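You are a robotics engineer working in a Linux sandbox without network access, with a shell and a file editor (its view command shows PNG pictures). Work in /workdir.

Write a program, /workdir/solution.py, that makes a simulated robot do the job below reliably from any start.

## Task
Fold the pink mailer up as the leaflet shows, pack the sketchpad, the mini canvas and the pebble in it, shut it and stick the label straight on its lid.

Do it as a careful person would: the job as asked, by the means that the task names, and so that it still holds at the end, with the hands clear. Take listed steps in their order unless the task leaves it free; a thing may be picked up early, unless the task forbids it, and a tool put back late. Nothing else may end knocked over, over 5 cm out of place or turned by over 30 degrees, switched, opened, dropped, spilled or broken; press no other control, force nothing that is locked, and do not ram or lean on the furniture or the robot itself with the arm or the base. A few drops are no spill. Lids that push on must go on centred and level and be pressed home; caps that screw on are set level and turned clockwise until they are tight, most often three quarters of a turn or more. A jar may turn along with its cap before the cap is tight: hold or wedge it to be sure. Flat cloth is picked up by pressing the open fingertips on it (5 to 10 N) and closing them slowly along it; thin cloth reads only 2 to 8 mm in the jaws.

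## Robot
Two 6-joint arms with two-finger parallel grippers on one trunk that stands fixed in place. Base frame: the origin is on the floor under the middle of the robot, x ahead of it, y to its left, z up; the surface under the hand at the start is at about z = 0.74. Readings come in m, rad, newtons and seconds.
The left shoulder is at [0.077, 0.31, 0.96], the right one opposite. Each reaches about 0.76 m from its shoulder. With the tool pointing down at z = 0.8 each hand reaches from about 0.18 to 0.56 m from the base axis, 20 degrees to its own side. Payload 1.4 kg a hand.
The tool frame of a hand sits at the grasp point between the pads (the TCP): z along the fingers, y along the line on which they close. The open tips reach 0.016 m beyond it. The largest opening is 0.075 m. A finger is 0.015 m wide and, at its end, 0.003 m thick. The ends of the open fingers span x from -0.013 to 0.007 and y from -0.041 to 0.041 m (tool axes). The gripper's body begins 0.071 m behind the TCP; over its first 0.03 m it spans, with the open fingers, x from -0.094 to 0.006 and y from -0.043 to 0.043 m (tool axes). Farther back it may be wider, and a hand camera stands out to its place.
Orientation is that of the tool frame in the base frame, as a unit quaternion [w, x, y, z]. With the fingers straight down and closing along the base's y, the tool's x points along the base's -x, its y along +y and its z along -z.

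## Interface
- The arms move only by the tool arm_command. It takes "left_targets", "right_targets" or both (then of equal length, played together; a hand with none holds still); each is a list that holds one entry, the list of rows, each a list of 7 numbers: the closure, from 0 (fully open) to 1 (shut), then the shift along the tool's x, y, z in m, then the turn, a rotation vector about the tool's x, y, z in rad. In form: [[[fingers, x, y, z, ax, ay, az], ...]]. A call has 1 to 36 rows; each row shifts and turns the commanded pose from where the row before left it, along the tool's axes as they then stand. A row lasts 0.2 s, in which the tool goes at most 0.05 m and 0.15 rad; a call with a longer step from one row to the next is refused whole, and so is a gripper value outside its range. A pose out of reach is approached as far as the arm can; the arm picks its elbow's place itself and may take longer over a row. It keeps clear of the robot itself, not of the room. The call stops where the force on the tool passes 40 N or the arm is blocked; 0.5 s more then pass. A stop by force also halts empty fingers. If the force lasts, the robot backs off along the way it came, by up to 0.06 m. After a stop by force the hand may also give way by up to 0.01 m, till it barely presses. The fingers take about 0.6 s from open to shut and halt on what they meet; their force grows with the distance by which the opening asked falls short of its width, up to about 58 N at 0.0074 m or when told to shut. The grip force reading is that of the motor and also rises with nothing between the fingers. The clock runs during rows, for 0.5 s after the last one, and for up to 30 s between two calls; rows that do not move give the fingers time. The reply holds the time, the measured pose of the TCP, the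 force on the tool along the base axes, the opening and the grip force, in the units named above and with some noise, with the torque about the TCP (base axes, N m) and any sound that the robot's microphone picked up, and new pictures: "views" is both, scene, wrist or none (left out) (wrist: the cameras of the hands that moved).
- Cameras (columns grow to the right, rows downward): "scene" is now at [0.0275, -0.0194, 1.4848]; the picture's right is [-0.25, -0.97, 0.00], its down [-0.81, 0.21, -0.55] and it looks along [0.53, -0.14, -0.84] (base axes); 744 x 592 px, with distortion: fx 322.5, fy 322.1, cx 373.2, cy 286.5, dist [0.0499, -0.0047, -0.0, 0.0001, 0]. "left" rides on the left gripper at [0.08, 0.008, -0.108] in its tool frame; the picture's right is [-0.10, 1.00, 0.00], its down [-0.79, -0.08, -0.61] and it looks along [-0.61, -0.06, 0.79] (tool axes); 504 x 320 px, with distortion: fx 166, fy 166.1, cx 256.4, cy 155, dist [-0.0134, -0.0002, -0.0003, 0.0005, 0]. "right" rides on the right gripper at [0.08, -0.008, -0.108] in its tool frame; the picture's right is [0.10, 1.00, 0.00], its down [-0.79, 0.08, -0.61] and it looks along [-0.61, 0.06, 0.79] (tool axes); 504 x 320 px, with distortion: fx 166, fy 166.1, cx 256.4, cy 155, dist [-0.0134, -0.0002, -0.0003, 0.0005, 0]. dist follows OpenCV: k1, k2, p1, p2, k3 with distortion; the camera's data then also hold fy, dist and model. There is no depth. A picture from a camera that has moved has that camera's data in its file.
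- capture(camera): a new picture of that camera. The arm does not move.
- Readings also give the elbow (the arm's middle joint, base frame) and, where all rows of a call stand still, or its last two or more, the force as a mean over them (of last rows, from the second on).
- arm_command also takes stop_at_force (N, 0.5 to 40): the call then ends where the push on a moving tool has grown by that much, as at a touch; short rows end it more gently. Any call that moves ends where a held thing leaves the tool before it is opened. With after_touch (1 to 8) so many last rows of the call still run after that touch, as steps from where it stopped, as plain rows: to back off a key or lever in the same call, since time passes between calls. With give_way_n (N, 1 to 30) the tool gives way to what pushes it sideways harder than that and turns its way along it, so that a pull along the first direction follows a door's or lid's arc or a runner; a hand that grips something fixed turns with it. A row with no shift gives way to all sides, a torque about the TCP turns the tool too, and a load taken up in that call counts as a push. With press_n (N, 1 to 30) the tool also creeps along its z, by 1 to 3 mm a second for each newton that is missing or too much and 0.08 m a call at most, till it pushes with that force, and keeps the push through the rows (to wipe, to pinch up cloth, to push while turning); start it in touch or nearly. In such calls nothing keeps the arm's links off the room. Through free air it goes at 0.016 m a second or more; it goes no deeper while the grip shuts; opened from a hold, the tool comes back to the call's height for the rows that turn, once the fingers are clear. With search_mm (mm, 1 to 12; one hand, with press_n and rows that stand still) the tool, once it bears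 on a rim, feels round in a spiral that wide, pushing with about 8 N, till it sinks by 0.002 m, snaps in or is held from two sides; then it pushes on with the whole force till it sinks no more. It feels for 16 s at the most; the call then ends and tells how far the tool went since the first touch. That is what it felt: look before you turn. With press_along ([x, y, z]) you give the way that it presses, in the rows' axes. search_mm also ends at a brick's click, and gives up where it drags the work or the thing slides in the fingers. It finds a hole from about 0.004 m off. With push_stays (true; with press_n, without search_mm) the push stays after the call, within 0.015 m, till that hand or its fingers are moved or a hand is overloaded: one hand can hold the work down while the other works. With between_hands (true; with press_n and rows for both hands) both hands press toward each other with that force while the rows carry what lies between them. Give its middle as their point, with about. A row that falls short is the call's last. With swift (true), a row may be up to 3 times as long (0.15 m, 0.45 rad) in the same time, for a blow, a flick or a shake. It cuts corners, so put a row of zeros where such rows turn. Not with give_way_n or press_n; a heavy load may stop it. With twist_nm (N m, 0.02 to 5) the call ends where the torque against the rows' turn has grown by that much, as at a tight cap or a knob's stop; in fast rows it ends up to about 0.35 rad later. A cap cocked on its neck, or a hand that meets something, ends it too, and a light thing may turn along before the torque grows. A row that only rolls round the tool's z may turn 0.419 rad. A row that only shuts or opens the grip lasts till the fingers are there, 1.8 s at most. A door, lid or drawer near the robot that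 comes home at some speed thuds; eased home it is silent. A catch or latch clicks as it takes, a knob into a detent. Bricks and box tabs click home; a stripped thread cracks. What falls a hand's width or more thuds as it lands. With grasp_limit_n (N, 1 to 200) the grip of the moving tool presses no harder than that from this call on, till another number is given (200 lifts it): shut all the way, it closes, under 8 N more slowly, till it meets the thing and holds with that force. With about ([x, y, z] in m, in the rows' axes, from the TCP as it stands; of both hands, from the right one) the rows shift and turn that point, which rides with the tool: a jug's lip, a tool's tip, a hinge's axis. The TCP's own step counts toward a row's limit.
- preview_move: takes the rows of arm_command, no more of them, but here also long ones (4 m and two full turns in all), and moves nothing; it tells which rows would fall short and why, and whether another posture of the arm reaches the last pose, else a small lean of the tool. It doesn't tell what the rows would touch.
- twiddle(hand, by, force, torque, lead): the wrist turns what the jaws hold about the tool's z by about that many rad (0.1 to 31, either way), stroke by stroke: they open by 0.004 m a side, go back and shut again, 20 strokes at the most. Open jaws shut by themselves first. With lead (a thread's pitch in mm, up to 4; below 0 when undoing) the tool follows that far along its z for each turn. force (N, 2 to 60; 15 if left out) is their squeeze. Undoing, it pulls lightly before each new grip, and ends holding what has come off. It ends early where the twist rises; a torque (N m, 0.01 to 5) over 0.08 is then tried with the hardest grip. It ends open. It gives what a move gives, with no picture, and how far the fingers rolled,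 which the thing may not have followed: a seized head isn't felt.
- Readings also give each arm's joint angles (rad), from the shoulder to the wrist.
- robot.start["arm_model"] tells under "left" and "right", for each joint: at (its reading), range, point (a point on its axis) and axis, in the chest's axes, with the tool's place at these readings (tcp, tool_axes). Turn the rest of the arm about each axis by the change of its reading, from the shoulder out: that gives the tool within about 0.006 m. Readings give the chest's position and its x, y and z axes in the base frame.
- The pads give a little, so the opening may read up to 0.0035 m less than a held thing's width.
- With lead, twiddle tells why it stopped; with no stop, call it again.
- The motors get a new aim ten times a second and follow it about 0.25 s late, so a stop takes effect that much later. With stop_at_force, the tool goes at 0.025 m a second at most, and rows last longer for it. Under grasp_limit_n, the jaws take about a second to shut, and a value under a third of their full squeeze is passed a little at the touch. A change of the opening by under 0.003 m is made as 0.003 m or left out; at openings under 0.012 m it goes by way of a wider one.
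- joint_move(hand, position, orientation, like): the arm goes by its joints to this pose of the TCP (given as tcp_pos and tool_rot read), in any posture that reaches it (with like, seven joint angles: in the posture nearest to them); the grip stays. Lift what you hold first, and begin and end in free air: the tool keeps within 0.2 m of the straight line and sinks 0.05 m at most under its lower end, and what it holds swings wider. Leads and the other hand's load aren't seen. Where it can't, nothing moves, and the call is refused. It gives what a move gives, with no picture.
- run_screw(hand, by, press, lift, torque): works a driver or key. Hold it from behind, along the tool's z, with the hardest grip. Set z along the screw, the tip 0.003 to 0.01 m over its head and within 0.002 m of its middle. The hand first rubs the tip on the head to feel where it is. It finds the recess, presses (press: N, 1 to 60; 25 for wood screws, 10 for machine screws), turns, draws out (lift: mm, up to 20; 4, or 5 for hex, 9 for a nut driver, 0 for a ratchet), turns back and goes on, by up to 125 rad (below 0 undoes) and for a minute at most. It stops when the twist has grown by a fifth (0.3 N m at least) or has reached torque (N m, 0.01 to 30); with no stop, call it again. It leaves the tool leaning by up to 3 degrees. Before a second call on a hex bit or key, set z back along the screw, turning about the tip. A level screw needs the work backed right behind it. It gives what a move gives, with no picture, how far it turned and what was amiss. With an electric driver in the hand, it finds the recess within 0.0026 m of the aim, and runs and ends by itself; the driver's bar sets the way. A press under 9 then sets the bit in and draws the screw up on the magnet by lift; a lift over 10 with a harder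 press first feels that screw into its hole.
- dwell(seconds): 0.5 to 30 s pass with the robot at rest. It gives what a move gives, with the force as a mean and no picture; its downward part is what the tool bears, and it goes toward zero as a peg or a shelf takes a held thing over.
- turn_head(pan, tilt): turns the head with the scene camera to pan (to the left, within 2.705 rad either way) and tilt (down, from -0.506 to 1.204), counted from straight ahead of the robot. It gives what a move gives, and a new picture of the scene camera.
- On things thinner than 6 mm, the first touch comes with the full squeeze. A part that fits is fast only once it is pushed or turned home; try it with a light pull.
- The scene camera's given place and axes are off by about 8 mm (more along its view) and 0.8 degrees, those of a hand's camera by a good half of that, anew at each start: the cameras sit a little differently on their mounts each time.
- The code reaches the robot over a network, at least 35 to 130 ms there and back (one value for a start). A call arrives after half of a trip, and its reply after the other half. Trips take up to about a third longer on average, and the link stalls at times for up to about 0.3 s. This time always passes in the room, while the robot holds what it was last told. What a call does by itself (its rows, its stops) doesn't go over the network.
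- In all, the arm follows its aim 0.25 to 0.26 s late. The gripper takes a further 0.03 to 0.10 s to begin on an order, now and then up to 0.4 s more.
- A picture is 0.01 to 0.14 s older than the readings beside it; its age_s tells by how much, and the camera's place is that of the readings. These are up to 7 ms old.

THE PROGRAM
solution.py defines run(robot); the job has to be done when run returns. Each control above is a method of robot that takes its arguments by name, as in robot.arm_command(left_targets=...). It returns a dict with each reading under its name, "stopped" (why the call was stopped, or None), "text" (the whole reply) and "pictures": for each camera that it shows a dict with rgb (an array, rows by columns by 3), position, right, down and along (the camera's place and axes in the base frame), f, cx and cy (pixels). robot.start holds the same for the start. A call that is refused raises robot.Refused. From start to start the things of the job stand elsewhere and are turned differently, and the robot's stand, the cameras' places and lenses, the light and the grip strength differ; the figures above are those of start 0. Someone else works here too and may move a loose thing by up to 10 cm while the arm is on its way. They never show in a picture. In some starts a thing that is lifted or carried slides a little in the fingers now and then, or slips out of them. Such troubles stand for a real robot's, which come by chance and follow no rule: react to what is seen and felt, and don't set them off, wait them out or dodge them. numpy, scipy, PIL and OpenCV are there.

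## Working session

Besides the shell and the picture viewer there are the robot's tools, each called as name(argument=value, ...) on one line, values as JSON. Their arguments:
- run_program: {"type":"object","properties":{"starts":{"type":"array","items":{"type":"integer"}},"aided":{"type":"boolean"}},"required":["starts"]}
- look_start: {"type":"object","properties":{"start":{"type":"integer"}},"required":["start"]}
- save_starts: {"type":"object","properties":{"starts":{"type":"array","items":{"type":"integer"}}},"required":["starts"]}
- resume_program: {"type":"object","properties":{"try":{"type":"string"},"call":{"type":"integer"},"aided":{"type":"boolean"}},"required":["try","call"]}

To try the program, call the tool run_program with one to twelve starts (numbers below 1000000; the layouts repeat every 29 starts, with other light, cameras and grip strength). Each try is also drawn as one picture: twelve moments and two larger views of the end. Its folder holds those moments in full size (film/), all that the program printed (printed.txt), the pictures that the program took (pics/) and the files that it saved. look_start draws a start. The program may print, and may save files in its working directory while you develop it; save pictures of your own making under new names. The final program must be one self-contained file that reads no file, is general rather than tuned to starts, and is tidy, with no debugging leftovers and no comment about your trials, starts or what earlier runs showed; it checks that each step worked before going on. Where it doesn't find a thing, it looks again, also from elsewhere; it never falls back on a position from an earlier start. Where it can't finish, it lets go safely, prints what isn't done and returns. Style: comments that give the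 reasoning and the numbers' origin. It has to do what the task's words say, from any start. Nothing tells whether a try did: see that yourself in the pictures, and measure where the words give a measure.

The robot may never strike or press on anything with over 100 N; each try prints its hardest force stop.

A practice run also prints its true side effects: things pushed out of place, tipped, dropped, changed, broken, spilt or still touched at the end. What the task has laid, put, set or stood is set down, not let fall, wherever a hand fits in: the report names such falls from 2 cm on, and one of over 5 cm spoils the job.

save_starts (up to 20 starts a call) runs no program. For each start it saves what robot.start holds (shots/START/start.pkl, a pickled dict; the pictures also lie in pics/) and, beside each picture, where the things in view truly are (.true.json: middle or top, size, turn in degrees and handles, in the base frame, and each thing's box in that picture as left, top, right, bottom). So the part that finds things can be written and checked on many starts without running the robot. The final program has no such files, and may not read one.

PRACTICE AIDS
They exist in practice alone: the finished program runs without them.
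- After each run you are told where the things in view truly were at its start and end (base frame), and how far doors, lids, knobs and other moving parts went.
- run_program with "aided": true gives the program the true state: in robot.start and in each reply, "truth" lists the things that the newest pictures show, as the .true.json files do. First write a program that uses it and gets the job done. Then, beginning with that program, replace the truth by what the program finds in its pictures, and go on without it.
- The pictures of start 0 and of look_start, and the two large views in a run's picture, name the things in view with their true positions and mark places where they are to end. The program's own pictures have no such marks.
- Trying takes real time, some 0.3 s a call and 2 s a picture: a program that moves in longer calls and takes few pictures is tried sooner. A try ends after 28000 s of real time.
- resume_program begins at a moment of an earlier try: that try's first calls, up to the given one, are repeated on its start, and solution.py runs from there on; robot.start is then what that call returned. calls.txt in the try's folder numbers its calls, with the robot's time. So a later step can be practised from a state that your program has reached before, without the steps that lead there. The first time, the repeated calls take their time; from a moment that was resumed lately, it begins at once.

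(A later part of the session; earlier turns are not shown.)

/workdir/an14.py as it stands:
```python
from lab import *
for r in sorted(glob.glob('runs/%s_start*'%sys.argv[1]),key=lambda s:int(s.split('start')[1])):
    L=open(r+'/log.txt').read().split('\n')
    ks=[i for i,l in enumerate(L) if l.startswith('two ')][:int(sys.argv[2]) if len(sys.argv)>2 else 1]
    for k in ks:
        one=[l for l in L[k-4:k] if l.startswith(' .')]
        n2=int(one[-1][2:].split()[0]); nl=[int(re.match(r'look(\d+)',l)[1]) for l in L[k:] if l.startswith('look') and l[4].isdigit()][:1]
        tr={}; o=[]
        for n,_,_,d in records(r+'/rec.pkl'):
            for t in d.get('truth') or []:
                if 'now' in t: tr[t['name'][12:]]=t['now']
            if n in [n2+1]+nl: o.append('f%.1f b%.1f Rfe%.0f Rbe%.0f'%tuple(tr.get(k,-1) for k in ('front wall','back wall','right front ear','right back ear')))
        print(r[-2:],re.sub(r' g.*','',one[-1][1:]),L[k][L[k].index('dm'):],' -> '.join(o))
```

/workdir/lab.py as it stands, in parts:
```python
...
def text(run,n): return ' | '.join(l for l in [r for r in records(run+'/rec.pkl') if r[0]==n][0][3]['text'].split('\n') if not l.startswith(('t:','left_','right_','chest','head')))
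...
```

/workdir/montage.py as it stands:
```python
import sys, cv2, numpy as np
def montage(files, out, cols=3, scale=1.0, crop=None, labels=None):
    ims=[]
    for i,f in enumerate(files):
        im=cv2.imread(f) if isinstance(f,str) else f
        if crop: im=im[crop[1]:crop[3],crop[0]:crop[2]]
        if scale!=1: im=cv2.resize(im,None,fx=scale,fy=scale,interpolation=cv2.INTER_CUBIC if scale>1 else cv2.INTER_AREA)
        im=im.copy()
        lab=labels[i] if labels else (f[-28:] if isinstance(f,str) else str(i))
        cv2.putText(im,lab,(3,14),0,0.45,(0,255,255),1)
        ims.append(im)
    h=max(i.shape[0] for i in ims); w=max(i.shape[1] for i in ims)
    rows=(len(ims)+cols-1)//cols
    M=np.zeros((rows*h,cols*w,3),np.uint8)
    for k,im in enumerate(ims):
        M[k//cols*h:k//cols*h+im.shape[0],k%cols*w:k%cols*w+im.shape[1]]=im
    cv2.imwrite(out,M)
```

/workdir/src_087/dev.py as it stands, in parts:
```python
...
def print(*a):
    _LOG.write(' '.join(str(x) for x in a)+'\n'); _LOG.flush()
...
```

```bash
cd /workdir && cat src/shut.py; cat lg.sh tr.sh; ls runs | tail -14
```

```text
# ------------------------------------------------------------------------------------------------------------ the lid
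#
# The lid stands upright on the back wall at an angle of 0, and is shut at 90.

LID_LENGTH = .1151


def on_lid(lid, along, depth=0):
    """Y and Z of the point so far along the lid from its crease and so deep on its inner side."""
    return np.array([.059, .064]) + polar(along, 90 + lid) - polar(depth, lid)


def on_tuck(lid, tuck, r, off=0):
    """The same for the point r along the tuck flap and off its outer face."""
    return on_lid(lid, LID_LENGTH + r * cos(tuck) + off * sin(tuck), r * sin(tuck) - off * cos(tuck))


def glance(G, arm, s, loose):
    """Looks at the box from beside its lid."""
    def from_there(G, lean, Y):
        G.jump(arm, way(G.box.frame, [s * .17, Y, .15], FRONT, (s * lean, 0), gap=.05, wait=1))

    G.do(from_there, [(lean, Y) for Y in (.04, 0) for lean in (45, 30)])
    look(G, arm, .004, loose)


def fold_tuck(G, arm, s, slant, last):
    """Grips the tuck flap from its end and rolls it over; it then rests at about 44 degrees."""
    def W(lid, tuck, gap=0, back=0, **pace):
        flap = G.box.frame @ pose(rot([math.radians(lid + tuck), 0, 0]), [s * .056, *on_tuck(lid, tuck, .02)])
        return Way(flap @ pose(axes([-s * cos(slant), 0, -sin(slant)], -UP)), TIP + back * UP, gap, **pace)

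    glance(G, arm, s, {'lid': 3, 'tuck': 3, ('wing', s): 4})
    lid, tuck, rest = G.box.angle['lid'], G.box.angle['tuck'], 44
    G.jump(arm, W(lid, tuck, .05, .1))
    G.move(arm, W(lid, tuck, .045, .04, wait=1))
    G.move(arm, G.trimmed(arm, W(lid, tuck, .045, speed=.1)))
    G.clasp(arm, 0)
    confirm_grip(G, arm, 'the tuck flap')
    G.box.expect({'lid': 4, 'tuck': 6}, {'tuck': rest})
    G.move(arm, *[W(lid - 6 * u, tuck + (last - tuck) * u, turn=.55) for u in np.linspace(0, 1, 7)[1:]])
    G.say('tuck', arm)  #dev
    confirm_grip(G, arm, 'the tuck flap', most=.008)
    G.move(arm, W(lid, (rest + last) / 2), W(lid, rest + 12), W(lid, rest + 12, .035), W(lid, rest + 12, .035, .1))
    G.box.bend({'tuck': rest})
    G.box.expect({})


def fold_wing(G, arm, s, lean, twist):
    """Sweeps a wing in with one finger and pinches it against the lid with the other one behind that.

    A wing has to rest at 88 to 95 degrees: with less it lands on the side wall, with more it is in the tuck flap's way.
    Only a bend to about 168 degrees leaves that much, and the jaws' gap sets this bend whatever the arm's error.
    """
    # A finger only passes under the tuck flap if its upper edge, straight or sloping, rises at no more than 50 degrees.
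    box, name, camera = G.box, ('wing', s), s if lean > 60 else -s

    def V(X, depth, gap, along=.064, lid=0, push=(0, 0, 0), **pace):
        # X and depth are those of the front finger's pad.
        w = way(box.frame @ pose(spin(s * twist), [s * X, *on_lid(box.angle['lid'] + lid, along, depth)]), (0, 0, 0), (camera, 0, 0),
                (s * lean, 0), FRONT, gap, **pace)
        w.push = box.frame[:3, :3] @ np.asarray(push, float)
        return w

    def W(wing, off=.005, r=.04, force=0, up=0, **pace):
        return V(.082 + r * cos(wing) + off * sin(wing), r * sin(wing) - off * cos(wing), .062, np.interp(wing, (40, 100), (.054, .064)) + up,
                 push=force * np.array([-s * sin(wing), -cos(wing), 0]), **pace)

    G.jump(arm, W(box.angle[name], .015, .085, up=.045, wait=1))
    look(G, arm, loose={'lid': 3, name: 5})
    start = box.angle[name]
    # An unbroken crease takes up to 5.5 N and pushes the lid along before it gives. A wing that is nearly there is pinched harder.
    fresh, tight = start < 15, np.interp(start, (70, 86), (.0132, .011))
    sweep = [W(a, force=np.interp(a, (0, 24, 50, 100), (2, 5.5, 4, 3.5) if fresh else (1, 2, 3, 3.5)),
               lid=fresh * np.interp(a, (0, 24, 50, 90), (2, 12, 7, 0)), speed=.07) for a in np.linspace(start, 108, 2 + round((108 - start) / 14))]
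    box.expect({'lid': 4, name: 7}, {name: 90}, {name: 62}, {name: 30})
    G.move(arm, W(start, .022, .07, up=.02), W(start, .022, speed=.1), *sweep, V(.066, .042, .046, push=(-3 * s, 0, 0), wait=1),
           V(.048, .037, .038, push=(-6 * s, 0, 0), speed=.06, wait=1), V(.042, tight - .0015, tight, speed=.05, wait=2))
    G.say('pinched', arm)  #dev
    G.move(arm, V(.05, .036, .046, speed=.08), V(.062, .064, OPEN, speed=.1), V(.1, .064, OPEN, .08), V(.14, .064, OPEN, .11, wait=1))
    check(G, arm)


def steady(G, arm, lean, pitch):
    """Presses on a side wall, or else the box would slide under the 2 N that the lid takes.

    The fingertips straddle the wall's outer edge, which finds it from 6 mm off and leaves the wing its way in.
    """
    def W(out, up, force=0, **pace):
        inner = np.array([.004 - out, .0662 + up])
        return at_side(G.box, arm.s, -.012, pitch)(inner, inner - polar(.008, lean), force, **pace)

    G.jump(arm, W(.03, .045, wait=1))
    look(G, arm, .008, {'lid': 4, 'tuck': 4, ('wing', arm.s): 3})
    G.move(arm, W(.002, .012, speed=.1, wait=1))
    G.move(arm, G.trimmed(arm, W(0, .002, speed=.04)), W(0, 0, 15, wait=1))
    G.say('steady', arm)  #dev
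    if not G.rehearsing and arm.lag[2] < -.009 and not FAKE:
        raise Trouble('the fingers have slipped off the side wall')
    arm.let_go = lambda: G.move(arm, W(0, 0), W(.003, .01, speed=.05), W(.04, .05))


def raise_lid(G, arm, X, lean):
    """Pushes a lid that has sprung open again back by the tuck flap's edge; from upright it comes to rest at 20 degrees."""
    lid, tuck = G.box.angle['lid'], G.box.angle['tuck']

    def W(lid, force=0, off=0, up=0, **pace):
        Y, Z = on_tuck(lid, tuck, .0584) + [-.007 - off, up - .014]
        return way(G.box.frame, [X, Y, Z], (arm.s, 0, 0), (arm.s * lean, 5), gap=0, push=(0, force, 0), **pace)

    G.jump(arm, W(lid, 0, .015, .07, wait=1))
    G.box.expect({'lid': 6, 'tuck': 6}, {'lid': 18}, {'lid': 32})
    G.move(arm, W(lid, 0, .015, speed=.1), *[W(a, force, speed=.07) for a, force in zip(np.linspace(lid, -4, 5), (0, 1, 1.6, 2, 2.2))])
    G.say('raised', arm)  #dev
    G.move(arm, W(10, speed=.07), W(22, 0, .01, speed=.07), W(22, 0, .01, .07, wait=1))
    check(G, arm, .006)


def at_lid(G, arm, X, lean):
    """Makes waypoints with one fingertip at p and the other at q (Y and Z), and a push down and towards the back."""
    def W(p, q, share=.5, down=0, back=0, speed=.07, **pace):
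        return pair(G.box.frame, [X, *p], [X, *q], (arm.s, 0, 0), (arm.s * lean, 0), share, push=(0, back, -down), speed=speed, **pace)
    return W


def wedge(W, lid, tuck, r, *push, **pace):
    """The fingertips on the lid and on the tuck flap; r tells how far each is from the crease between the two."""
    return W(on_lid(lid, LID_LENGTH - r[0], -.002), on_tuck(lid, tuck, r[1], .002), .5, *push, turn=.45, **pace)


def over_tuck(W, lid, tuck, r, down=0, back=0, up=0, **pace):
    """One fingertip on the tuck flap, and the other one level with it behind the lid."""
    q = on_tuck(lid, tuck, r[1], .002) + [0, up]
    return W(q + [min(OPEN, r[1] + .024), 0], q, .8, down, back, **pace)


def enter_wedge(G, arm, W, r, give, back):
    """Presses the tuck flap down with one fingertip and brings the other one behind the lid.

    On the way the lid leans forward by `give` degrees. The fingertip follows that, or it would slide towards the crease.
    """
    box, force = G.box, .085 / r[1]
    G.jump(arm, over_tuck(W, box.angle['lid'], box.angle['tuck'], r, up=.055, speed=.2, wait=1))
    look(G, arm, .006, {'lid': 4, 'tuck': 6, ('wing', -1): 2, ('wing', 1): 2})
    lid, rest = box.angle['lid'], min(box.angle['tuck'], 70)
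    G.move(arm, over_tuck(W, lid, rest, r, up=.02),
           *[over_tuck(W, lid + more * give, tuck, r, share * force, share * back)
             for more, tuck, share in ((0, rest, 0), (.8, rest + 14, .35), (1, 90, .7), (.8, 104, .9))],
           wedge(W, lid + .7 * give, 110, r, force, back, wait=1))
    box.bend({'lid': lid + give, 'tuck': 105})


def depth_of_wedge(G, arm, usual):
    """How far from the crease the fingertips are on the V, by their gap and by the V's angle in a picture."""
    box = G.box
    if G.rehearsing or FAKE:
        return usual, usual
    sight(G, arm, .005, {'lid': 6, 'tuck': 8}, [{}, {'tuck': 90}, {'tuck': 125}, {'tuck': 70, 'lid': box.angle['lid'] + 10}])
    if box.angle['tuck'] < 85:
        raise Trouble('the tuck flap has slipped from the jaws')
    return np.full(2, np.clip((arm.opening - CARD) / 2 / cos(box.angle['tuck'] / 2), .02, .044))


def break_lid(G, arm, X, lean):
    """Breaks the lid's crease, which gives with a jerk at 23 degrees. Pressed down by a narrow V, the box doesn't slide."""
    W, r = at_lid(G, arm, X, lean), (.019, .028)
    G.box.expect({'lid': 6, 'tuck': 8}, {'lid': 15, 'tuck': 56}, {'lid': 0, 'tuck': 56}, {'lid': 28, 'tuck': 56})
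    enter_wedge(G, arm, W, r, 6, .75)
    G.say('entry', arm)  #dev
    G.move(arm, wedge(W, 14, 112, r, 5, 0), wedge(W, 22, 112, r, 5, -.8), wedge(W, 28, 112, r, 3, 0))
    G.say('broken', arm)  #dev
    G.move(arm, wedge(W, 16, 108, r, 1.5, .5), over_tuck(W, 16, 85, r), over_tuck(W, 16, 55, r), over_tuck(W, 16, 55, r, up=.055, wait=1))
    check(G, arm, .006)


def shut_lid(G, arm, X, lean):
    """One fingertip behind the lid and one on the tuck flap squeeze the two into a V and swing that down.

    With the lid at 60 degrees, the flap's end passes inside the front wall if it is bent by 106 degrees or more. It then
    springs against that wall and so keeps the lid shut, unless it has been bent much farther. The V creeps out of the jaws
    and pushes the box along, so pictures keep its angle right.
    """
    box, W = G.box, at_lid(G, arm, X, lean)
    # The V stays in the jaws under a push towards the lid's crease, of which a box that isn't steadied bears only a little.
    back, most, bend, depth, give = (2, 3.5, 116, .041, 12) if G.other(arm).let_go else (.5, .5, 118, .044, 15)

    def firmer(back):
        # The V drags the hand forward, by 7 mm for each newton that the push falls short.
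        return back if G.rehearsing else np.clip(back - 140 * arm.lag @ box.frame[:3, 1], .5, most)

    def on_top(lid, slope=8, gap=.06, force=0, off=0, speed=.05, **pace):
        p = on_lid(lid, LID_LENGTH - r[0], -.002 - off)
        return W(p, p - polar(gap, slope), 0, force, speed=speed, **pace)

    box.expect({'lid': 5, 'tuck': 8}, dict.fromkeys(('lid', 'tuck', ('wing', -1), ('wing', 1)), 90),
               *[{'lid': lid, 'tuck': tuck} for lid in (49, 25, 10) for tuck in (45, 68)])
    enter_wedge(G, arm, W, (depth, depth), give, .9 * back)
    for usual, lid in (.038, 40), (.033, 53):
        r, back = depth_of_wedge(G, arm, usual), firmer(back)
        lid = max(lid, box.angle['lid'])
        G.move(arm, wedge(W, box.angle['lid'] - 1, bend, r, 2, back), wedge(W, lid, bend, r, 1.8, .9 * back))
        box.bend({'lid': lid + 2, 'tuck': 112})
        # A hand that shuts the lid freely trails by 2 cm at most.
        if not G.rehearsing and length(arm.lag) > .026 and not FAKE:
            raise Trouble('the lid is held up')
    r = depth_of_wedge(G, arm, .03)
    if box.angle['tuck'] < 100:
        raise Trouble('the tuck flap would land outside')
    G.move(arm, wedge(W, 55, bend, r, 1.8, .8 * back), wedge(W, 64, bend, r, 1.5, .6 * back), wedge(W, 69, 110, r, 1.5))
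    G.say('in', arm)  #dev
    G.release(G.other(arm))
    G.move(arm, on_top(74, 25, .05, 1.5), on_top(79, 12, force=2), on_top(90, force=4, speed=.04), on_top(90, force=14, wait=2),
           on_top(90, off=.003), on_top(90, off=.03), on_top(90, off=.12, speed=.2, wait=1))
    check(G, arm, .008)


def tuck_in(G):
    G.do(fold_tuck, [(G.left, -1, slant, last) for last in (115, 108) for slant in (0, 10)])


def wings_in(G):
    """Whether both wings would pass inside the walls. A hand may have brushed one, and the head sees that best."""
    wings = ('wing', -1), ('wing', 1)
    for arm in G.arms:
        G.park(arm)
    sight(G, None, .004, {**dict.fromkeys(wings, 6), 'lid': 4, 'tuck': 5}, [{}] + [{wing: 76} for wing in wings])
    return min(G.box.angle[wing] for wing in wings) > 83.5


def wing_in(G, s):
    G.do(fold_wing, [(G.arms[s > 0], s, 40, twist) for twist in (12, 16, 8, 20, 4)] + [(G.arms[s > 0], s, 82, twist) for twist in (12, 6)])


def shut_with(G, arm, hold):
    """One hand shuts the lid, while the other one steadies the box if there is room for that."""
    postures = [(arm, arm.s * X, lean) for X in (0, .025) for lean in (25, 33, 15)]
    if hold:
        steady(G, G.other(arm), *hold)
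    if G.box.angle['lid'] < 4:
        G.do(break_lid, postures)
    if hold and G.box.angle['lid'] > 23:
        G.do(raise_lid, postures)
    G.do(shut_lid, postures)


def shut_box(G):
    holds = [(38, -20), (38, -5), (48, -20), (32, -32), None]
    options = [(arm, hold) for hold in holds for arm in G.arms[::-1]]
    G.do(shut_with, options, [k / 20 + 1.5 * (hold is None) for k, (_, hold) in enumerate(options)])
#!/bin/bash
# lg.sh [N]: the newest run's log without the per-move lines; lg.sh A B: per-move lines of calls A..B
cd /workdir; r=${R:-$(ls -d runs/*|tail -1)}
if [ $# = 2 ]; then awk -v a=$1 -v b=$2 '/^ \./{n=substr($1,2)+0} n>=a&&n<=b' $r/log.txt | cut -c1-${W:-130}
else grep -v '^ \.' $r/log.txt | cut -c1-${W:-150} | tail -n ${1:-200}; fi
#!/bin/bash
# tr.sh RUN: the troubles of each start of a run
for r in $(ls -d /workdir/runs/$1_start* | sort -V); do echo "--- ${r##*_}: $(awk '/^ \./{n=substr($1,2)+0} /^(look|find|>|==| \.|flat|stroke|bend|one|two|shut [A-Za-z=0-9 ]*dm|packed|label flat|ROUTE)/{ if($0~/BAD/) printf "BAD@%d; ",n; if($0~/^ROUTE/) printf "R%s@%d; ",$4,n; if($0~/SLACK/) printf "S(%s)@%d; ",$2,n; next} / dm\[/{next} {printf "%d %s; ",n,substr($0,1,'${W:-90}')}' $r/log.txt)"; done
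086_start64
086_start73
087_start30
087_start39
087_start42
087_start46
087_start48
087_start58
087_start60
087_start61
087_start62
087_start63
087_start65
087_start73
```

```bash
cd /workdir && grep -v '^ \.' runs/087_start73/log.txt | awk '/== folding the tuck/{f=1} f' | cut -c1-210 | head -50; ls runs/087_start73 | grep look | tail -22 | tr '\n' ' '
```

```text
== folding the tuck flap | call 402 t 839 real 1571 [321 -192 -173]
> bring_there (0.44 -0.24 -89) ease 0.50 the table's edge 
> carry L -1 -38 (0.44 -0.24 -89) ease 0.50 the table's edge 
look404 l  252/16 dm[-1 1 1] d[2 -2 1] h[-1 -0 -0]0.2 lid=-1(-0) Lw=-1(0)
> hold_there -35 (0.437 -0.24 -89.6) 
look412 r  255/31 dm[-3 1 2] d[2 5 0] h[1 -0 -0]0.2 lid=-1(-0) Rw=-2(-1)
> fold_tuck L -1 0 115 
> from_there 45 0.04 
look417 l  208/39 dm[-5 -4 0] d[-1 -3 -1] h[-0 0 -0]0.1 lid=-2 tuck=-2 Lw=-2(0)
tuck Ri=86 Rt=95 tuck=96 dm[7 2 -1] tilt 6
== folding the wings | call 429 t 897 real 1669 [437 -238 -91]
> hold_there -35 (0.395 -0.26 -81) 
> fold_wing L -1 82 12 ease 0.92 other things 
look438 l  163/82 dm[-6 0 -0] d[1 5 -1] h[1 -0 0]0.6 lid=2(1) Lw=1(0)
pinched Lt=85 Lw=-3 Rt=94 tuck=49 dm[9 -6 -2] tilt 6
look444 l  79/28 dm[-3 8 1] d[4 1 -1] h[-1 -0 0]0.2 lid=4 Lw=62(0)
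== folding the wings | call 444 t 926 real 1753 [405 -250 -82]
> hold_there -35 (0.405 -0.25 -81.8) 
> fold_wing L -1 82 12 
look449 l BAD 70/43 dm[-3 8 0] d[-1 2 0] h[-0 0 -0]0.1 lid=4 Lw=62(0)
folding the wings: the mailer is not as it was thought to be
== looking round | call 449 t 935 real 1775 [405 -250 -82]
look457 s  266/31 dm[-4 -4 1] d[-20 -3 4] h[-1 1 1]0.1 
> overview R 0.355 -0.378 -20 
look459 r  224/71 dm[-3 -2 1] d[0 2 0] h[1 -1 -0]0.4 Lw=62(1)
look460 r  231/69 dm[-3 -2 1] d[0 0 0] h[0 -0 0]0.0 Lw=62(1)
== folding the wings | call 460 t 955 real 1799 [406 -256 -82]
> hold_there -35 (0.406 -0.256 -81.8) 
look462 r  219/49 dm[-2 -2 1] d[1 -0 -0] h[-1 -0 -1]0.2 lid=2(-1) Rw=-0(-0)
> fold_wing L -1 82 6 
look467 l  110/37 dm[-3 -3 1] d[-1 -0 0] h[-1 0 -0]0.2 lid=2 Lw=62(1)
pinched Li=94 Lt=85 Lw=-11 lid=-7 dm[8 -3 -3] 
look473 l  147/43 dm[-2 -3 0] d[6 -6 -3] h[-0 -0 -0]0.3 lid=-1 Lw=30(-3)
== folding the wings | call 473 t 988 real 1853 [412 -262 -85]
> hold_there -35 (0.412 -0.262 -84.6) 
> fold_wing L -1 82 6 
look478 l  117/17 dm[-2 -2 1] d[-1 1 1] h[-0 0 -0]0.4 lid=-0(-1) Lw=30(-3)
pinched Lt=85 Lw=-5 dm[3 -3 -2] 
look484 l  122/35 dm[-2 -2 1] d[0 -4 -1] h[0 0 -0]0.1 lid=3 Lw=28(-1)
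== folding the wings | call 484 t 1007 real 1897 [411 -265 -84]
> hold_there -35 (0.411 -0.265 -84.4) 
> fold_wing L -1 82 6 
look489 l  100/14 dm[-2 -3 1] d[0 1 1] h[-0 0 0]0.1 lid=3(1) Lw=28(-1)
pinched Lt=85 Lw=-4 Rt=94 dm[3 -1 -2] 
look495 l  154/11 dm[-2 -3 1] d[-1 -0 -0] h[0 0 0]0.1 lid=4 Lw=25(-0)
== folding the wings | call 495 t 1027 real 1940 [410 -265 -84]
> hold_there -35 (0.41 -0.265 -83.9) 
> fold_wing L -1 82 6 
look500 l  117/16 dm[-1 -3 1] d[-0 -0 1] h[-0 0 -0]0.2 lid=4(2) Lw=25(-0)
pinched Lt=85 Lw=-1 Rt=94 dm[3 -0 -3] 
look404.jpg look412.jpg look417.jpg look438.jpg look444.jpg look449.jpg look457.jpg look459.jpg look460.jpg look462.jpg look467.jpg look473.jpg look478.jpg look484.jpg look489.jpg look495.jpg look500.jpg look506.jpg look511.jpg look517.jpg look522.jpg look528.jpg 
```

```bash
cd /workdir && python3 an14.py 087 3 2>&1 | cut -c1-200 | head -60; cat t20.py | head -30
```

```text
30 .214 r [90 -11 60] e [-1 -10 -2] [-3 1 0] F [-1 3 22] dm[-2 -2 0]  f46.0 b91.8 Rfe91 Rbe88 -> f84.7 b89.8 Rfe90 Rbe87
30 .294 r [66 8 56] e [-25 9 -6] [2 6 -0] F [0 -1 3] dm[-0 -2 1]  f38.7 b92.3 Rfe83 Rbe89 -> f38.7 b75.8 Rfe83 Rbe89
30 .354 r [92 -5 60] e [1 -4 -1] [-1 0 0] F [-0 3 20] dm[-0 -2 1]  f50.4 b92.3 Rfe87 Rbe89 -> f86.9 b92.3 Rfe86 Rbe88
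39 .203 r [90 -2 61] e [-2 -1 -1] [-1 1 0] F [-0 5 20] dm[0 -0 -0]  f45.8 b92.3 Rfe90 Rbe89 -> f89.2 b88.5 Rfe89 Rbe88
42 .210 r [91 -11 62] e [-0 -9 0] [-3 0 -0] F [0 3 23] dm[-2 1 0]  f45.3 b92.3 Rfe92 Rbe90 -> f42.1 b92.3 Rfe71 Rbe88
42 .330 r [89 -2 61] e [-2 -0 -1] [-1 1 0] F [-0 5 22] dm[-1 -1 -0]  f42.2 b92.3 Rfe78 Rbe88 -> f89.4 b92.3 Rfe78 Rbe88
48 .207 r [89 -5 60] e [-2 -3 -1] [-1 1 0] F [-0 4 21] dm[-2 0 1]  f45.0 b92.3 Rfe91 Rbe89 -> f84.0 b92.3 Rfe89 Rbe88
48 .260 r [90 -0 60] e [-1 1 -2] [-0 1 -0] F [1 3 18] dm[0 -1 -0]  f50.0 b92.3 Rfe92 Rbe89 -> f90.0 b86.4 Rfe91 Rbe88
58 .211 r [95 -24 58] e [4 -22 -3] [-6 -0 -0] F [-1 -2 12] dm[0 -6 3]  f41.5 b90.2 Rfe77 Rbe90 -> f44.6 b90.2 Rfe77 Rbe90
58 .271 r [88 -1 60] e [-2 0 -2] [-1 1 0] F [-1 5 18] dm[-1 -0 -0]  f44.5 b92.3 Rfe84 Rbe88 -> f90.1 b88.9 Rfe84 Rbe88
60 .296 r [87 -2 61] e [-4 -0 -1] [-0 1 0] F [-1 4 20] dm[0 -2 1]  f43.8 b92.3 Rfe95 Rbe91 -> f88.8 b78.5 Rfe95 Rbe89
61 .199 r [88 -5 60] e [-3 -4 -1] [-2 1 0] F [0 4 20] dm[-2 -2 1]  f45.6 b92.3 Rfe94 Rbe88 -> f87.0 b89.8 Rfe93 Rbe87
62 .256 r [87 -0 59] e [-4 1 -3] [-0 1 0] F [0 5 21] dm[1 -1 -1]  f40.9 b92.3 Rfe97 Rbe88 -> f92.3 b88.7 Rfe97 Rbe88
63 .202 r [89 -2 59] e [-2 -1 -2] [-1 0 0] F [-0 4 22] dm[-2 1 0]  f45.3 b92.3 Rfe95 Rbe89 -> f92.2 b89.1 Rfe94 Rbe89
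65 .205 r [90 -1 60] e [-1 0 -2] [-1 0 -0] F [-1 4 19] dm[-0 -5 1]  f44.8 b91.7 Rfe95 Rbe87 -> f90.1 b86.3 Rfe94 Rbe87
65 .370 r [88 3 58] e [-3 4 -3] [0 1 1] F [0 6 18] dm[-1 -2 1]  f50.7 b92.3 Rfe94 Rbe89 -> f91.9 b86.4 Rfe94 Rbe87
73 .237 r [88 -4 62] e [-3 -3 0] [-1 1 0] F [-1 3 21] dm[2 1 -0]  f45.4 b86.4 Rfe92 Rbe88 -> f89.5 b85.3 Rfe91 Rbe88
from lab import *
r=sys.argv[1]; a,b=int(sys.argv[2]),int(sys.argv[3])
for n in sys.argv[4:]: print(n,'|',history('runs/'+r,n,a,b))
```

View /workdir/runs/087_start73/look444.jpg

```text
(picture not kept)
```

```bash
cd /workdir && R=runs/087_start73 W=170 ./lg.sh 429 475; grep -h "fold_wing" runs/08[2-7]_start*/log.txt | awk '{print $3,$5,$6}' | sort | uniq -c
```

```text
 .429 l [-64 40 188] e [-8 -6 -3] [1 -2 0] F [1 1 0] g35.3/0 
== folding the wings | call 429 t 897 real 1669 [437 -238 -91]
> hold_there -35 (0.395 -0.26 -81) 
 .431 r [88 -28 47] e [0 -4 1] [-1 0 -0] F [-0 -1 6] g8.7/60 
 .433 r [111 -50 48] e [-2 1 2] [0 0 0] F [-2 2 -1] g8.7/60 
 .435 r [87 -30 47] e [-2 0 1] [0 1 0] F [0 1 8] g8.7/60 
> fold_wing L -1 82 12 ease 0.92 other things 
 .437 l [-175 77 153] e [-8 -2 -10] [1 -3 -0] F [-0 -0 -1] g62.0/0 
look438 l  163/82 dm[-6 0 -0] d[1 5 -1] h[1 -0 0]0.6 lid=2(1) Lw=1(0)
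 .440 l [-49 44 138] e [-7 -1 11] [2 -4 -1] F [-3 -2 0] g13.3/1 
pinched Lt=85 Lw=-3 Rt=94 tuck=49 dm[9 -6 -2] tilt 6
 .443 l [-147 -11 164] e [-7 -2 -7] [1 -3 0] F [1 1 -0] g75.0/0 
look444 l  79/28 dm[-3 8 1] d[4 1 -1] h[-1 -0 0]0.2 lid=4 Lw=62(0)
== folding the wings | call 444 t 926 real 1753 [405 -250 -82]
> hold_there -35 (0.405 -0.25 -81.8) 
 .446 r [97 -36 46] e [0 -2 0] [-0 0 -1] F [0 -0 10] g8.7/60 
> fold_wing L -1 82 12 
 .448 l [-143 -17 156] e [-8 -2 -6] [1 -3 0] F [0 1 0] g62.0/0 
look449 l BAD 70/43 dm[-3 8 0] d[-1 2 0] h[-0 0 -0]0.1 lid=4 Lw=62(0)
folding the wings: the mailer is not as it was thought to be
== looking round | call 449 t 935 real 1775 [405 -250 -82]
 .451 r [91 -26 122] e [1 1 2] [0 0 -0] F [0 -1 -1] g34.7/0 
 .453 r [90 -52 168] e [-1 3 5] [1 -0 0] F [0 -0 -1] g54.7/0 
 .454 l [-767 -73 192] e [-9 -4 -38] [1 -3 0] F [-0 1 0] g62.0/0 
 .455 r [211 -207 233] e [-2 1 3] [0 0 0] F [-1 0 -1] g54.7/0 
look457 s  266/31 dm[-4 -4 1] d[-20 -3 4] h[-1 1 1]0.1 
> overview R 0.355 -0.378 -20 
 .458 r [110 -66 191] e [-2 -1 1] [-0 0 -0] F [-1 -1 -0] g74.7/0 
look459 r  224/71 dm[-3 -2 1] d[0 2 0] h[1 -1 -0]0.4 Lw=62(1)
look460 r  231/69 dm[-3 -2 1] d[0 0 0] h[0 -0 0]0.0 Lw=62(1)
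== folding the wings | call 460 t 955 real 1799 [406 -256 -82]
> hold_there -35 (0.406 -0.256 -81.8) 
 .461 r [88 -29 108] e [-1 -2 -2] [-0 0 -0] F [0 -0 0] g45.2/0 
look462 r  219/49 dm[-2 -2 1] d[1 -0 -0] h[-1 -0 -1]0.2 lid=2(-1) Rw=-0(-0)
 .463 r [91 -32 42] e [1 -5 -4] [-1 -0 -1] F [0 -1 5] g8.7/60 
 .464 r [88 -32 41] e [-2 -5 -5] [-1 0 -0] F [0 -1 5] g8.7/60 
> fold_wing L -1 82 6 
 .466 l [-144 -17 160] e [-9 -5 -5] [1 -3 -0] F [0 -0 1] g62.0/0 
look467 l  110/37 dm[-3 -3 1] d[-1 -0 0] h[-1 0 -0]0.2 lid=2 Lw=62(1)
 .469 l [-43 39 136] e [-1 -7 9] [2 -4 -1] F [-1 -3 2] g12.8/0 
pinched Li=94 Lt=85 Lw=-11 lid=-7 dm[8 -3 -3] 
 .472 l [-150 -12 166] e [-10 -4 -6] [1 -3 0] F [1 1 -1] g74.6/0 
look473 l  147/43 dm[-2 -3 0] d[6 -6 -3] h[-0 -0 -0]0.3 lid=-1 Lw=30(-3)
== folding the wings | call 473 t 988 real 1853 [412 -262 -85]
> hold_there -35 (0.412 -0.262 -84.6) 
 .475 r [88 -33 42] e [3 -5 -4] [-1 -0 -2] F [1 -1 2] g8.7/60 
> fold_wing L -1 82 6 
      4 L 40 12
      5 L 40 16
     13 L 40 20
      7 L 82 12
      9 L 82 6
     21 R 40 12
      1 R 40 16
      3 R 40 4
      3 R 40 8
```

```bash
cd /workdir && for f in runs/08[0-7]_start*/log.txt; do [ $f = runs/087_start73/log.txt ] && continue; grep -A7 "fold_wing L -1 82" $f | grep -v "^==\|^> hold\|^--" | cut -c1-110 | sed "s|^|$(echo $f | cut -c6-16) |"; done | head -60; sed -n '/^def fit_mailer/,$p' src/sight.py
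```

```text
082_start31 > fold_wing L -1 82 12 
082_start31  .468 l [-168 77 159] e [-1 -1 -3] [-1 0 0] F [0 1 1] g62.1/0 
082_start31 look469 l  189/34 dm[-2 -1 -2] d[-3 -0 -1] h[-3 -0 -1]0.5 lid=-1(-1) Lw=6(0)
082_start31  .471 l [-39 52 135] e [3 4 6] [1 -1 0] F [-2 -0 -0] g12.5/4 
082_start31 pinched Lw=170 dm[2 1 2] 
082_start31  .474 l [-140 -2 175] e [-0 0 -1] [0 -0 0] F [1 1 -0] g74.6/0 
082_start31 look475 l  98/15 dm[-1 -1 -0] d[1 0 1] h[-1 -0 -0]0.1 lid=-2 Lw=87(90)
082_start44 > fold_wing L -1 82 6 
082_start44  .482 l [-166 78 165] e [-0 -1 2] [0 -0 0] F [-1 -1 1] g62.0/0 stops so far: 1
082_start44 look483 l  193/24 dm[-1 -4 0] d[3 0 -0] h[-2 -1 1]0.3 lid=0(1) Lw=-1(0)
082_start44  .485 l [-42 47 136] e [0 0 8] [1 -1 -0] F [-0 -1 1] g13.8/2 stops so far: 1
082_start44 pinched Lt=85 Lw=166 Ri=94 tuck=48 dm[-1 5 1] 
082_start44  .488 l [-141 -6 172] e [-1 -1 -2] [-0 -0 -0] F [0 1 -1] g75.0/0 stops so far: 1
082_start44 look489 l  131/14 dm[-0 -4 -0] d[-1 1 0] h[0 0 0]0.1 lid=0 Lw=63(88)
082_start44 > fold_wing L -1 82 12 
082_start44  .493 l [-132 -11 171] e [1 -1 4] [1 -1 0] F [-0 1 -0] g62.0/0 stops so far: 1
082_start44 look494 l  129/13 dm[-3 -6 -0] d[-2 -2 0] h[-0 0 -0]0.1 lid=0 Lw=62(88)
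082_start44  .496 l [-40 52 140] e [2 6 12] [2 -1 0] F [-1 -1 1] g13.2/3 stops so far: 1
082_start44 pinched Lt=85 Lw=168 Ri=94 tuck=36 dm[3 6 0] 
082_start44  .499 l [-142 -6 172] e [-2 0 -2] [-0 -0 -0] F [1 1 -0] g74.6/0 stops so far: 1
082_start44 look500 l  126/17 dm[-1 -4 1] d[1 2 1] h[-0 -0 0]0.1 lid=-2 Lw=89(93)
086_start42 > fold_wing L -1 82 12 
086_start42  .406 l [-170 74 162] e [-3 -2 -1] [-1 0 -0] F [-1 1 1] g61.9/0 
086_start42 look407 l  183/35 dm[1 0 -1] d[-0 2 -2] h[-4 -1 -0]0.7 lid=-1(-1) Lw=5(0)
086_start42  .409 l [-42 46 133] e [0 -2 5] [-0 -1 -1] F [-2 -1 1] g13.7/1 
086_start42 pinched Lw=165 dm[-1 -2 1] 
086_start42  .412 l [-144 -3 175] e [-4 0 -0] [-0 -0 -0] F [1 1 -0] g75.0/0 
086_start42 look413 l  137/19 dm[2 -1 0] d[1 -4 2] h[-1 -0 -0]0.2 lid=-1 Lw=91(86)
086_start60 > fold_wing L -1 82 12 
086_start60  .478 l [-169 75 161] e [-2 -2 -2] [-1 0 -0] F [0 0 1] g62.0/0 
086_start60 look479 l  189/35 dm[-2 -1 -1] d[-3 2 -1] h[-2 -0 -0]0.2 lid=-1(-1) Lw=4(0)
086_start60  .481 l [-40 50 135] e [2 2 7] [1 -1 0] F [-1 -2 1] g12.4/3 
086_start60 pinched Lw=169 dm[2 -0 2] 
086_start60  .484 l [-141 -2 176] e [-1 1 1] [0 -0 0] F [1 1 -1] g75.0/0 
086_start60 look485 l  119/13 dm[-0 -3 -1] d[2 -3 2] h[-1 -0 -0]0.2 lid=-0 Lw=90(88)
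087_start42 > fold_wing L -1 82 6 
087_start42  .505 l [-167 79 163] e [-1 1 1] [-0 -0 0] F [-1 -1 1] g62.1/0 
087_start42 look506 l  191/17 dm[-1 -4 0] d[-2 -2 -0] h[-5 -1 0]0.7 lid=-1(-1) Lw=0(0)
087_start42  .508 l [-42 50 135] e [0 1 7] [0 -1 -1] F [-1 -1 -0] g13.5/1 
087_start42 pinched Lw=165 tuck=48 dm[2 3 -0] 
087_start42  .511 l [-141 -2 175] e [-1 0 -1] [0 0 0] F [-0 0 0] g74.7/0 
087_start42 look512 l  139/17 dm[1 -3 -1] d[3 1 -1] h[0 -0 0]0.1 lid=1 Lw=87(87)
087_start48 > fold_wing L -1 82 6 
087_start48  .439 l [-168 77 160] e [-1 0 -3] [-0 0 0] F [-0 -1 1] g62.3/0 
087_start48 look440 l  189/26 dm[-1 -2 0] d[-1 3 -1] h[-4 -2 -0]0.5 lid=1(1) Lw=0(-0)
087_start48  .442 l [-40 48 134] e [2 2 6] [1 -1 -0] F [-1 -1 2] g11.9/1 
087_start48 pinched Lw=169 tuck=50 dm[-1 3 1] 
087_start48  .445 l [-139 -5 172] e [1 2 -1] [0 -0 -0] F [0 -0 0] g74.6/0 
087_start48 look446 l  132/20 dm[-0 -4 -0] d[-1 -0 0] h[1 0 0]0.1 lid=1 Lw=88(89)
087_start48 > fold_wing L -1 82 12 
087_start48  .498 l [-109 -28 166] e [-2 -1 -2] [-1 1 0] F [0 0 1] g61.8/0 
087_start48 look499 l  116/19 dm[-2 -5 1] d[-8 -3 1] h[-0 1 -0]0.2 lid=-1 Lw=82(85)
087_start48  .502 l [-38 57 139] e [4 8 11] [2 -2 1] F [-0 -0 2] g10.6/8 
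087_start48 pinched Lw=172 tuck=30 dm[3 6 -1] 
087_start48  .505 l [-146 -5 171] e [-6 -1 -4] [-0 1 -1] F [0 1 -0] g74.8/0 
087_start48 look506 l  138/16 dm[1 -5 1] d[3 1 -1] h[-1 -0 -0]0.1 lid=1(1) Lw=93(98)
def fit_mailer(box, view, carrier, mount, root, loose, guesses):
    """Fits the carrier's error and the mailer's place (together root times the first nine changes), and the angles.

    loose gives the spread of the angles that are in doubt. Of the guesses for them, the one that fits best wins.
    """
    sigma = np.r_[np.ones(9), [loose.get(name, .1 if name == 'base' else 1.5) for name in NAMES]]
    results = []
    for guess in guesses:
        angles = np.array([guess.get(name, box.angle[name]) for name in NAMES], float)
        folded = functools.lru_cache(maxsize=4)(lambda change: panel_poses(angles + change))

        def poses_for(x):
            change = root @ x[:9]
            return inv(carrier @ nudge(change) @ mount) @ on_table(*box.place + change[6:]) @ folded(tuple(x[9:]))

        fit = align(view, poses_for, sigma)
        score = fit.hits - fit.misses + cover(view, poses_for(fit.change)) / 15
        results.append((score, fit, angles + fit.change[9:]))
    return max(results, key=lambda result: result[0])[1:]


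# What the pictures keep up to date, by its spread at the start: for each arm the joints' offsets and what these leave
# unexplained at the hand, the head camera's error, and the mailer's place. The hand's part wanders between pictures.
DOUBT = np.array(([.008] * 3 + [.07, .035, .045] + [.002] * 3 + [.006] * 3) * 2 + [.008] * 3 + [.015] * 3 + [.02, .02, 5])
WANDER = np.array([.0007] * 3 + [.003] * 3)


def sight(G, arm, slide=.004, loose=None, guesses=({},), picture=None):
    """One step of a Kalman filter: a picture of the mailer corrects the robot's errors, the place and the angles.

    slide is how far the mailer may have moved since the last one. Returns whether the model could be laid on it.
    """
    if G.rehearsing:
        return True
    if FAKE: return True  #dev
    view, carrier, mount = picture or take_picture(G, arm, G.box.place)
    J, noise = np.zeros((9, len(DOUBT))), np.zeros(len(DOUBT))
    J[6:, 30:], noise[30:] = np.eye(3), (slide, slide, 400 * slide)
    if arm:
        k = 12 * G.arms.index(arm)
        J[:6, k:k + 6] = np.kron(np.eye(2), carrier[:3, :3].T) @ arm.sensitivity()
        J[:6, k + 6:k + 12], noise[k + 6:k + 12] = np.eye(6), WANDER
    else:
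        J[:6, 24:30] = np.eye(6)
    G.doubt = G.doubt + np.diag(noise ** 2)
    best = None
    for widen in (0, 4):
        doubt = G.doubt + np.diag((widen * noise) ** 2)
        root = np.linalg.cholesky(J @ doubt @ J.T)
        fit, angles = fit_mailer(G.box, view, carrier, mount, root, loose or {}, guesses)
        if best is None or fit.hits - fit.misses > best[0].hits - best[0].misses + 10:
            best = fit, angles, doubt, root
        if fit.hits > 4 * fit.misses:
            break
    fit, angles, doubt, root = best
    good = fit.hits > max(50, 15 + 1.6 * fit.misses)
    if good:
        gain = doubt @ J.T @ np.linalg.inv(root.T)
        change = gain @ fit.change[:9]
        G.doubt = doubt - gain @ (np.eye(9) - fit.doubt[:9, :9]) @ gain.T
        G.left.correct(change[:12])
        G.right.correct(change[12:24])
        G.head_error = G.head_error @ nudge(change[24:30])
        G.box.place = G.box.place + change[30:]
        G.box.bend(dict(zip(NAMES, angles)))
    trace_look(G, arm, view, fit, loose or {}, good, root @ fit.change[:9])  #dev
    return good


def look(G, arm, slide=.004, loose=None, guesses=({},)):
    if not sight(G, arm, slide, loose, guesses):
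        raise Trouble('the mailer is not as it was thought to be')


def check(G, arm, slide=.004):
    """Looks how the last move has left the creases; a rehearsal takes it that they are as they should be."""
    box = G.box
    box.bend(box.guesses[0])
    look(G, arm, slide, box.loose, box.guesses)
    box.expect({})
```

```bash
cd /workdir && R=runs/087_start73 W=120 ./lg.sh 300 429 | grep "^ \.[0-9]* l\|^==\|^>" | tail -42
```

```text
 .369 l [-53 -224 8] e [3 -4 -16] [2 1 0] F [-1 -0 2] g49.8/11 
 .370 l [-54 -232 111] e [1 -8 -12] [3 1 0] F [0 0 -1] g49.8/10 
 .372 l [35 15 104] e [2 -5 -1] [3 1 -0] F [1 -2 0] g49.8/10 
 .375 l [35 17 82] e [2 -3 -2] [2 1 -0] F [0 0 -0] g49.8/11 
 .377 l [33 20 39] e [2 -3 -2] [2 1 0] F [-1 -0 -0] g49.8/10 
 .379 l [34 22 8] e [1 2 1] [3 1 -0] F [0 0 5] g49.8/11 
 .380 l [34 23 10] e [1 3 3] [3 1 -0] F [0 -0 -0] g58.8/0 
 .382 l [33 14 118] e [0 -6 -1] [3 1 0] F [0 -0 -0] g58.8/0 
== packing the pebble | call 383 t 817 real 1548 [325 -189 -175]
> pack L pebble 240 25 
 .384 l [-133 -180 71] e [0 -0 -0] [4 2 0] F [-0 1 1] g74.8/0 
 .386 l [-131 -191 24] e [2 -0 -10] [3 1 -0] F [-0 1 1] g74.8/0 
 .387 l [-132 -194 6] e [4 -3 -13] [2 1 -0] F [0 -0 1] g74.7/0 
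 .388 l [-133 -193 7] e [4 -3 -12] [2 1 -0] F [1 -0 2] g50.0/16 
 .389 l [-128 -198 109] e [6 -7 -12] [2 1 0] F [1 -1 -1] g50.0/16 
 .391 l [35 -30 97] e [2 -7 -7] [2 1 0] F [1 -1 -1] g50.0/17 
 .394 l [35 -31 76] e [2 -8 -8] [2 1 0] F [-0 -1 -1] g50.0/17 
 .396 l [36 -26 36] e [4 -10 -10] [1 1 0] F [0 -1 1] g50.0/16 
 .398 l [33 -17 9] e [-0 6 4] [4 1 0] F [-0 1 4] g50.2/16 
 .399 l [32 -16 10] e [-1 7 4] [4 1 0] F [-0 -0 0] g59.1/0 
 .401 l [35 -28 115] e [2 -5 -3] [3 1 -0] F [0 -1 0] g59.2/0 
== folding the tuck flap | call 402 t 839 real 1571 [321 -192 -173]
> bring_there (0.44 -0.24 -89) ease 0.50 the table's edge 
> carry L -1 -38 (0.44 -0.24 -89) ease 0.50 the table's edge 
 .403 l [-85 -34 105] e [5 -7 -5] [3 1 -0] F [1 -1 0] g45.2/0 
 .405 l [-88 -27 44] e [2 -0 -2] [3 1 0] F [-1 -0 2] g8.9/60 
 .406 l [-88 -27 46] e [2 0 0] [3 1 0] F [0 1 0] g8.8/60 
 .407 l [-92 -32 46] e [1 -1 0] [3 1 -0] F [0 -2 0] g8.8/60 
 .409 l [-93 -30 119] e [-4 -3 -1] [1 -3 -1] F [0 0 -1] g34.8/0 
> hold_there -35 (0.437 -0.24 -89.6) 
 .410 l [-740 -207 190] e [-9 -6 -40] [2 -3 0] F [1 1 -0] g34.8/0 
> fold_tuck L -1 0 115 
> from_there 45 0.04 
 .416 l [-177 38 148] e [-7 -2 -2] [2 -3 0] F [-1 -0 -1] g49.8/0 
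 .419 l [-67 59 198] e [-11 -4 -1] [1 -2 0] F [0 -0 2] g49.8/0 
 .421 l [-64 57 203] e [-8 -6 4] [2 -3 -0] F [-2 -2 -0] g44.8/0 
 .423 l [-56 65 196] e [-8 -4 2] [2 -2 -0] F [-1 -2 0] g44.8/0 
 .424 l [-54 65 197] e [-7 -4 2] [2 -3 0] F [-1 -1 0] g2.0/60 
 .426 l [-55 39 187] e [1 -16 15] [-5 -3 -4] F [-3 -6 8] g3.5/60 
 .429 l [-64 40 188] e [-8 -6 -3] [1 -2 0] F [1 1 0] g35.3/0 
== folding the wings | call 429 t 897 real 1669 [437 -238 -91]
> hold_there -35 (0.395 -0.26 -81) 
```

```bash
cd /workdir && R=runs/087_start73 W=130 ./lg.sh 340 369 | head -40; sed -n '/^3[56][0-9] /p' runs/087_start73/calls.txt | cut -c1-150 | head -22
```

```text
 .340 l [-86 -25 112] e [4 2 2] [0 -0 0] F [-3 -2 -0] g44.7/0 
look341 l  257/23 dm[-4 -3 1] d[-3 -3 -1] h[-0 0 -0]0.1 lid=-2(-1) Lw=-1(0)
 .342 l [-88 -29 42] e [1 -2 -4] [-0 0 -0] F [-0 0 1] g8.7/60 
 .343 l [-90 -27 43] e [-0 -0 -3] [-0 0 0] F [-1 -1 -0] g8.7/60 
 .344 l [-87 -34 44] e [0 1 -2] [-0 0 0] F [-1 -2 0] g8.7/60 
 .346 l [-90 -26 118] e [-0 1 -2] [0 0 -0] F [1 -1 -2] g34.7/0 
> pack L sketchpad 180 36 ease 0.20 the mailer 
 .347 l [-62 -116 69] e [3 0 -3] [-0 -0 0] F [0 -0 1] g75.0/0 
find 348 sketchpad 1.39 [368 -50 762] 64 err[-6 -1]1
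 .349 l [-53 -131 34] e [2 -0 -0] [-0 0 0] F [0 1 -0] g75.0/0 
 .350 l [-55 -133 7] e [3 -2 -3] [-0 -1 -0] F [1 -1 4] g75.0/0 
 .351 l [-55 -131 8] e [2 0 -2] [0 -1 -0] F [1 -1 3] g52.0/17 
 .352 l [-55 -130 119] e [1 1 -4] [-0 -0 0] F [-1 0 0] g52.0/17 
 .354 l [-33 5 101] e [1 -1 -3] [-1 -0 0] F [1 -2 -2] g52.0/17 
look355 l  216/22 dm[-5 -0 1] d[-2 -4 0] h[1 -0 -0]0.2 lid=-1(-0)
 .357 l [-34 5 83] e [-0 -1 -2] [-0 -0 0] F [-0 0 -0] g52.0/17 
 .359 l [-31 5 37] e [2 -2 -4] [-1 -0 0] F [-0 -0 -0] g52.0/17 
 .360 l [-34 7 6] e [0 1 0] [-0 -0 -0] F [-2 1 5] g52.0/17 
 .361 l [-33 8 7] e [1 2 1] [0 -0 -0] F [0 1 1] g61.1/0 
 .363 l [-33 -0 117] e [1 -6 -2] [3 1 0] F [-0 1 -0] g61.1/0 
packed sketchpad [-31 12 11] 2 tilt 0
== packing the mini canvas | call 364 t 791 real 1506 [324 -190 -174]
> pack L mini canvas 180 35 ease 0.54 the trunk 
 .365 l [-53 -217 60] e [2 -3 -12] [3 1 -0] F [-1 1 -0] g75.0/0 
find 366 mini canvas 0.73 [363 36 762] -13 err[-7 1]1
 .367 l [-54 -226 20] e [1 -3 -15] [3 1 0] F [-1 -0 0] g75.0/0 
 .368 l [-52 -224 9] e [4 -4 -15] [2 1 0] F [0 -0 2] g75.0/0 
 .369 l [-53 -224 8] e [3 -4 -16] [2 1 0] F [-1 -0 2] g49.8/11 
350 774.0 s arm_command
351 776.6 s arm_command
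352 778.1 s arm_command
353 778.4 s preview_move
354 782.2 s arm_command
355 782.3 s capture
356 782.7 s preview_move
357 783.7 s arm_command
358 783.8 s preview_move
359 785.4 s arm_command
360 787.7 s arm_command
361 789.1 s arm_command
362 789.2 s preview_move
363 790.9 s arm_command
364 791.0 s capture
365 795.7 s arm_command
366 795.8 s capture
367 798.4 s arm_command
368 799.6 s arm_command
369 802.0 s arm_command
```

```bash
cd /workdir && sed -n 1,40p lab.py | head -60; cat > t24.py <<'E'
from lab import *
r=sys.argv[1]
for n in sys.argv[2:]: print(n, text('runs/'+r,int(n))[:700],'\n')
E
python3 t24.py 087_start73 362 363
```

```text
"""offline helpers: pictures of runs with their truth"""
import glob,json,pickle,re,sys,time,os
_d=os.getcwd(); os.makedirs('/tmp/lab',exist_ok=True); os.chdir('/tmp/lab')
exec(compile(''.join(open(f'/workdir/src/{f}.py').read() for f in 'kin model motion sight desk place fold pack shut label main dev'.split() if os.path.exists(f'/workdir/src/{f}.py')),'lab_src','exec'))
os.chdir(_d); print=builtins.print
from montage import montage
np.set_printoptions(precision=2,suppress=True,linewidth=150)
def records(path):
    f=open(path,'rb'); o=[]
    while True:
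        try: o.append(pickle.load(f))
        except EOFError: return o
def pic(fn):
    c=json.load(open(fn.replace('.png','.json'))); c['rgb']=cv2.imread(fn)[...,::-1].copy(); return c
def truth(i):
    return {x['name']:x for c in ['scene','left','right'] for x in json.load(open(f'/workdir/shots/{i}/pics/000_{c}.true.json'))['things']}
def rig_at(run,n=None):
    """the rig as it was at a mark of that run"""
    m=[m for m in records(run+'/marks.pkl') if n is None or m['n']<=n][-1]
    G=Rig.__new__(Rig); vars(G).update(m['extra']); G.box=Mailer((0,0,0)); vars(G.box).update(m['box']); G.desk=Desk(); vars(G.desk).update(m['desk'])
    G.arms=G.left,G.right=Arm.__new__(Arm),Arm.__new__(Arm)
    for a,d in zip(G.arms,m['arms']): vars(a).update(d); a.aim=Way(None,TIP,0); vars(a.aim).update(d['aim'])
    G.robot=type('R',(),dict(tr=m['tr'],n=m['n'],fresh=set()))(); return G
def dry_at(i,name,k=0):
    """the rig at a mark of a dry run"""
    n=[m['n'] for m in records(f'/workdir/dry/{i}/marks.pkl') if m['name'] and name in m['name']][k]
    return rig_at(f'/workdir/dry/{i}',n)
def area(G,work,xs,ys,yaws,clear=False):
    """a map of ease (0-9) or of the first letter of what is in the way"""
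    code={'out of reach':'r','a joint ends':'j','the wrist is singular':'w','the trunk':'t','the other arm':'a','the table':'T','other things':'o','the mailer':'m','the card meets things':'c',"the table's edge":'e'}
    if clear: G.desk.clouds={}; G.desk.put('x',[(2,2,2)]); G.desk.outline=np.float32([[0,-1],[0,1],[1,1],[1,-1]])
    for a in G.arms: a.let_go=a.hold=None
    def at(G,p):
        for a in G.arms: G.park(a)
        G.box.place=np.array(p,float); weigh_place(G,G.box.frame); work(G)
    print('yaw '+' '.join(('x=%.2f'%x).ljust(len(ys)) for x in xs),'y',ys[0],ys[-1])
    for yaw in yaws:
        row=[]
        for x in xs:
            s=''
362 every row is in reach 

363 left joints allow a turn about the tool's z of: [1.571, -2.443] 
```

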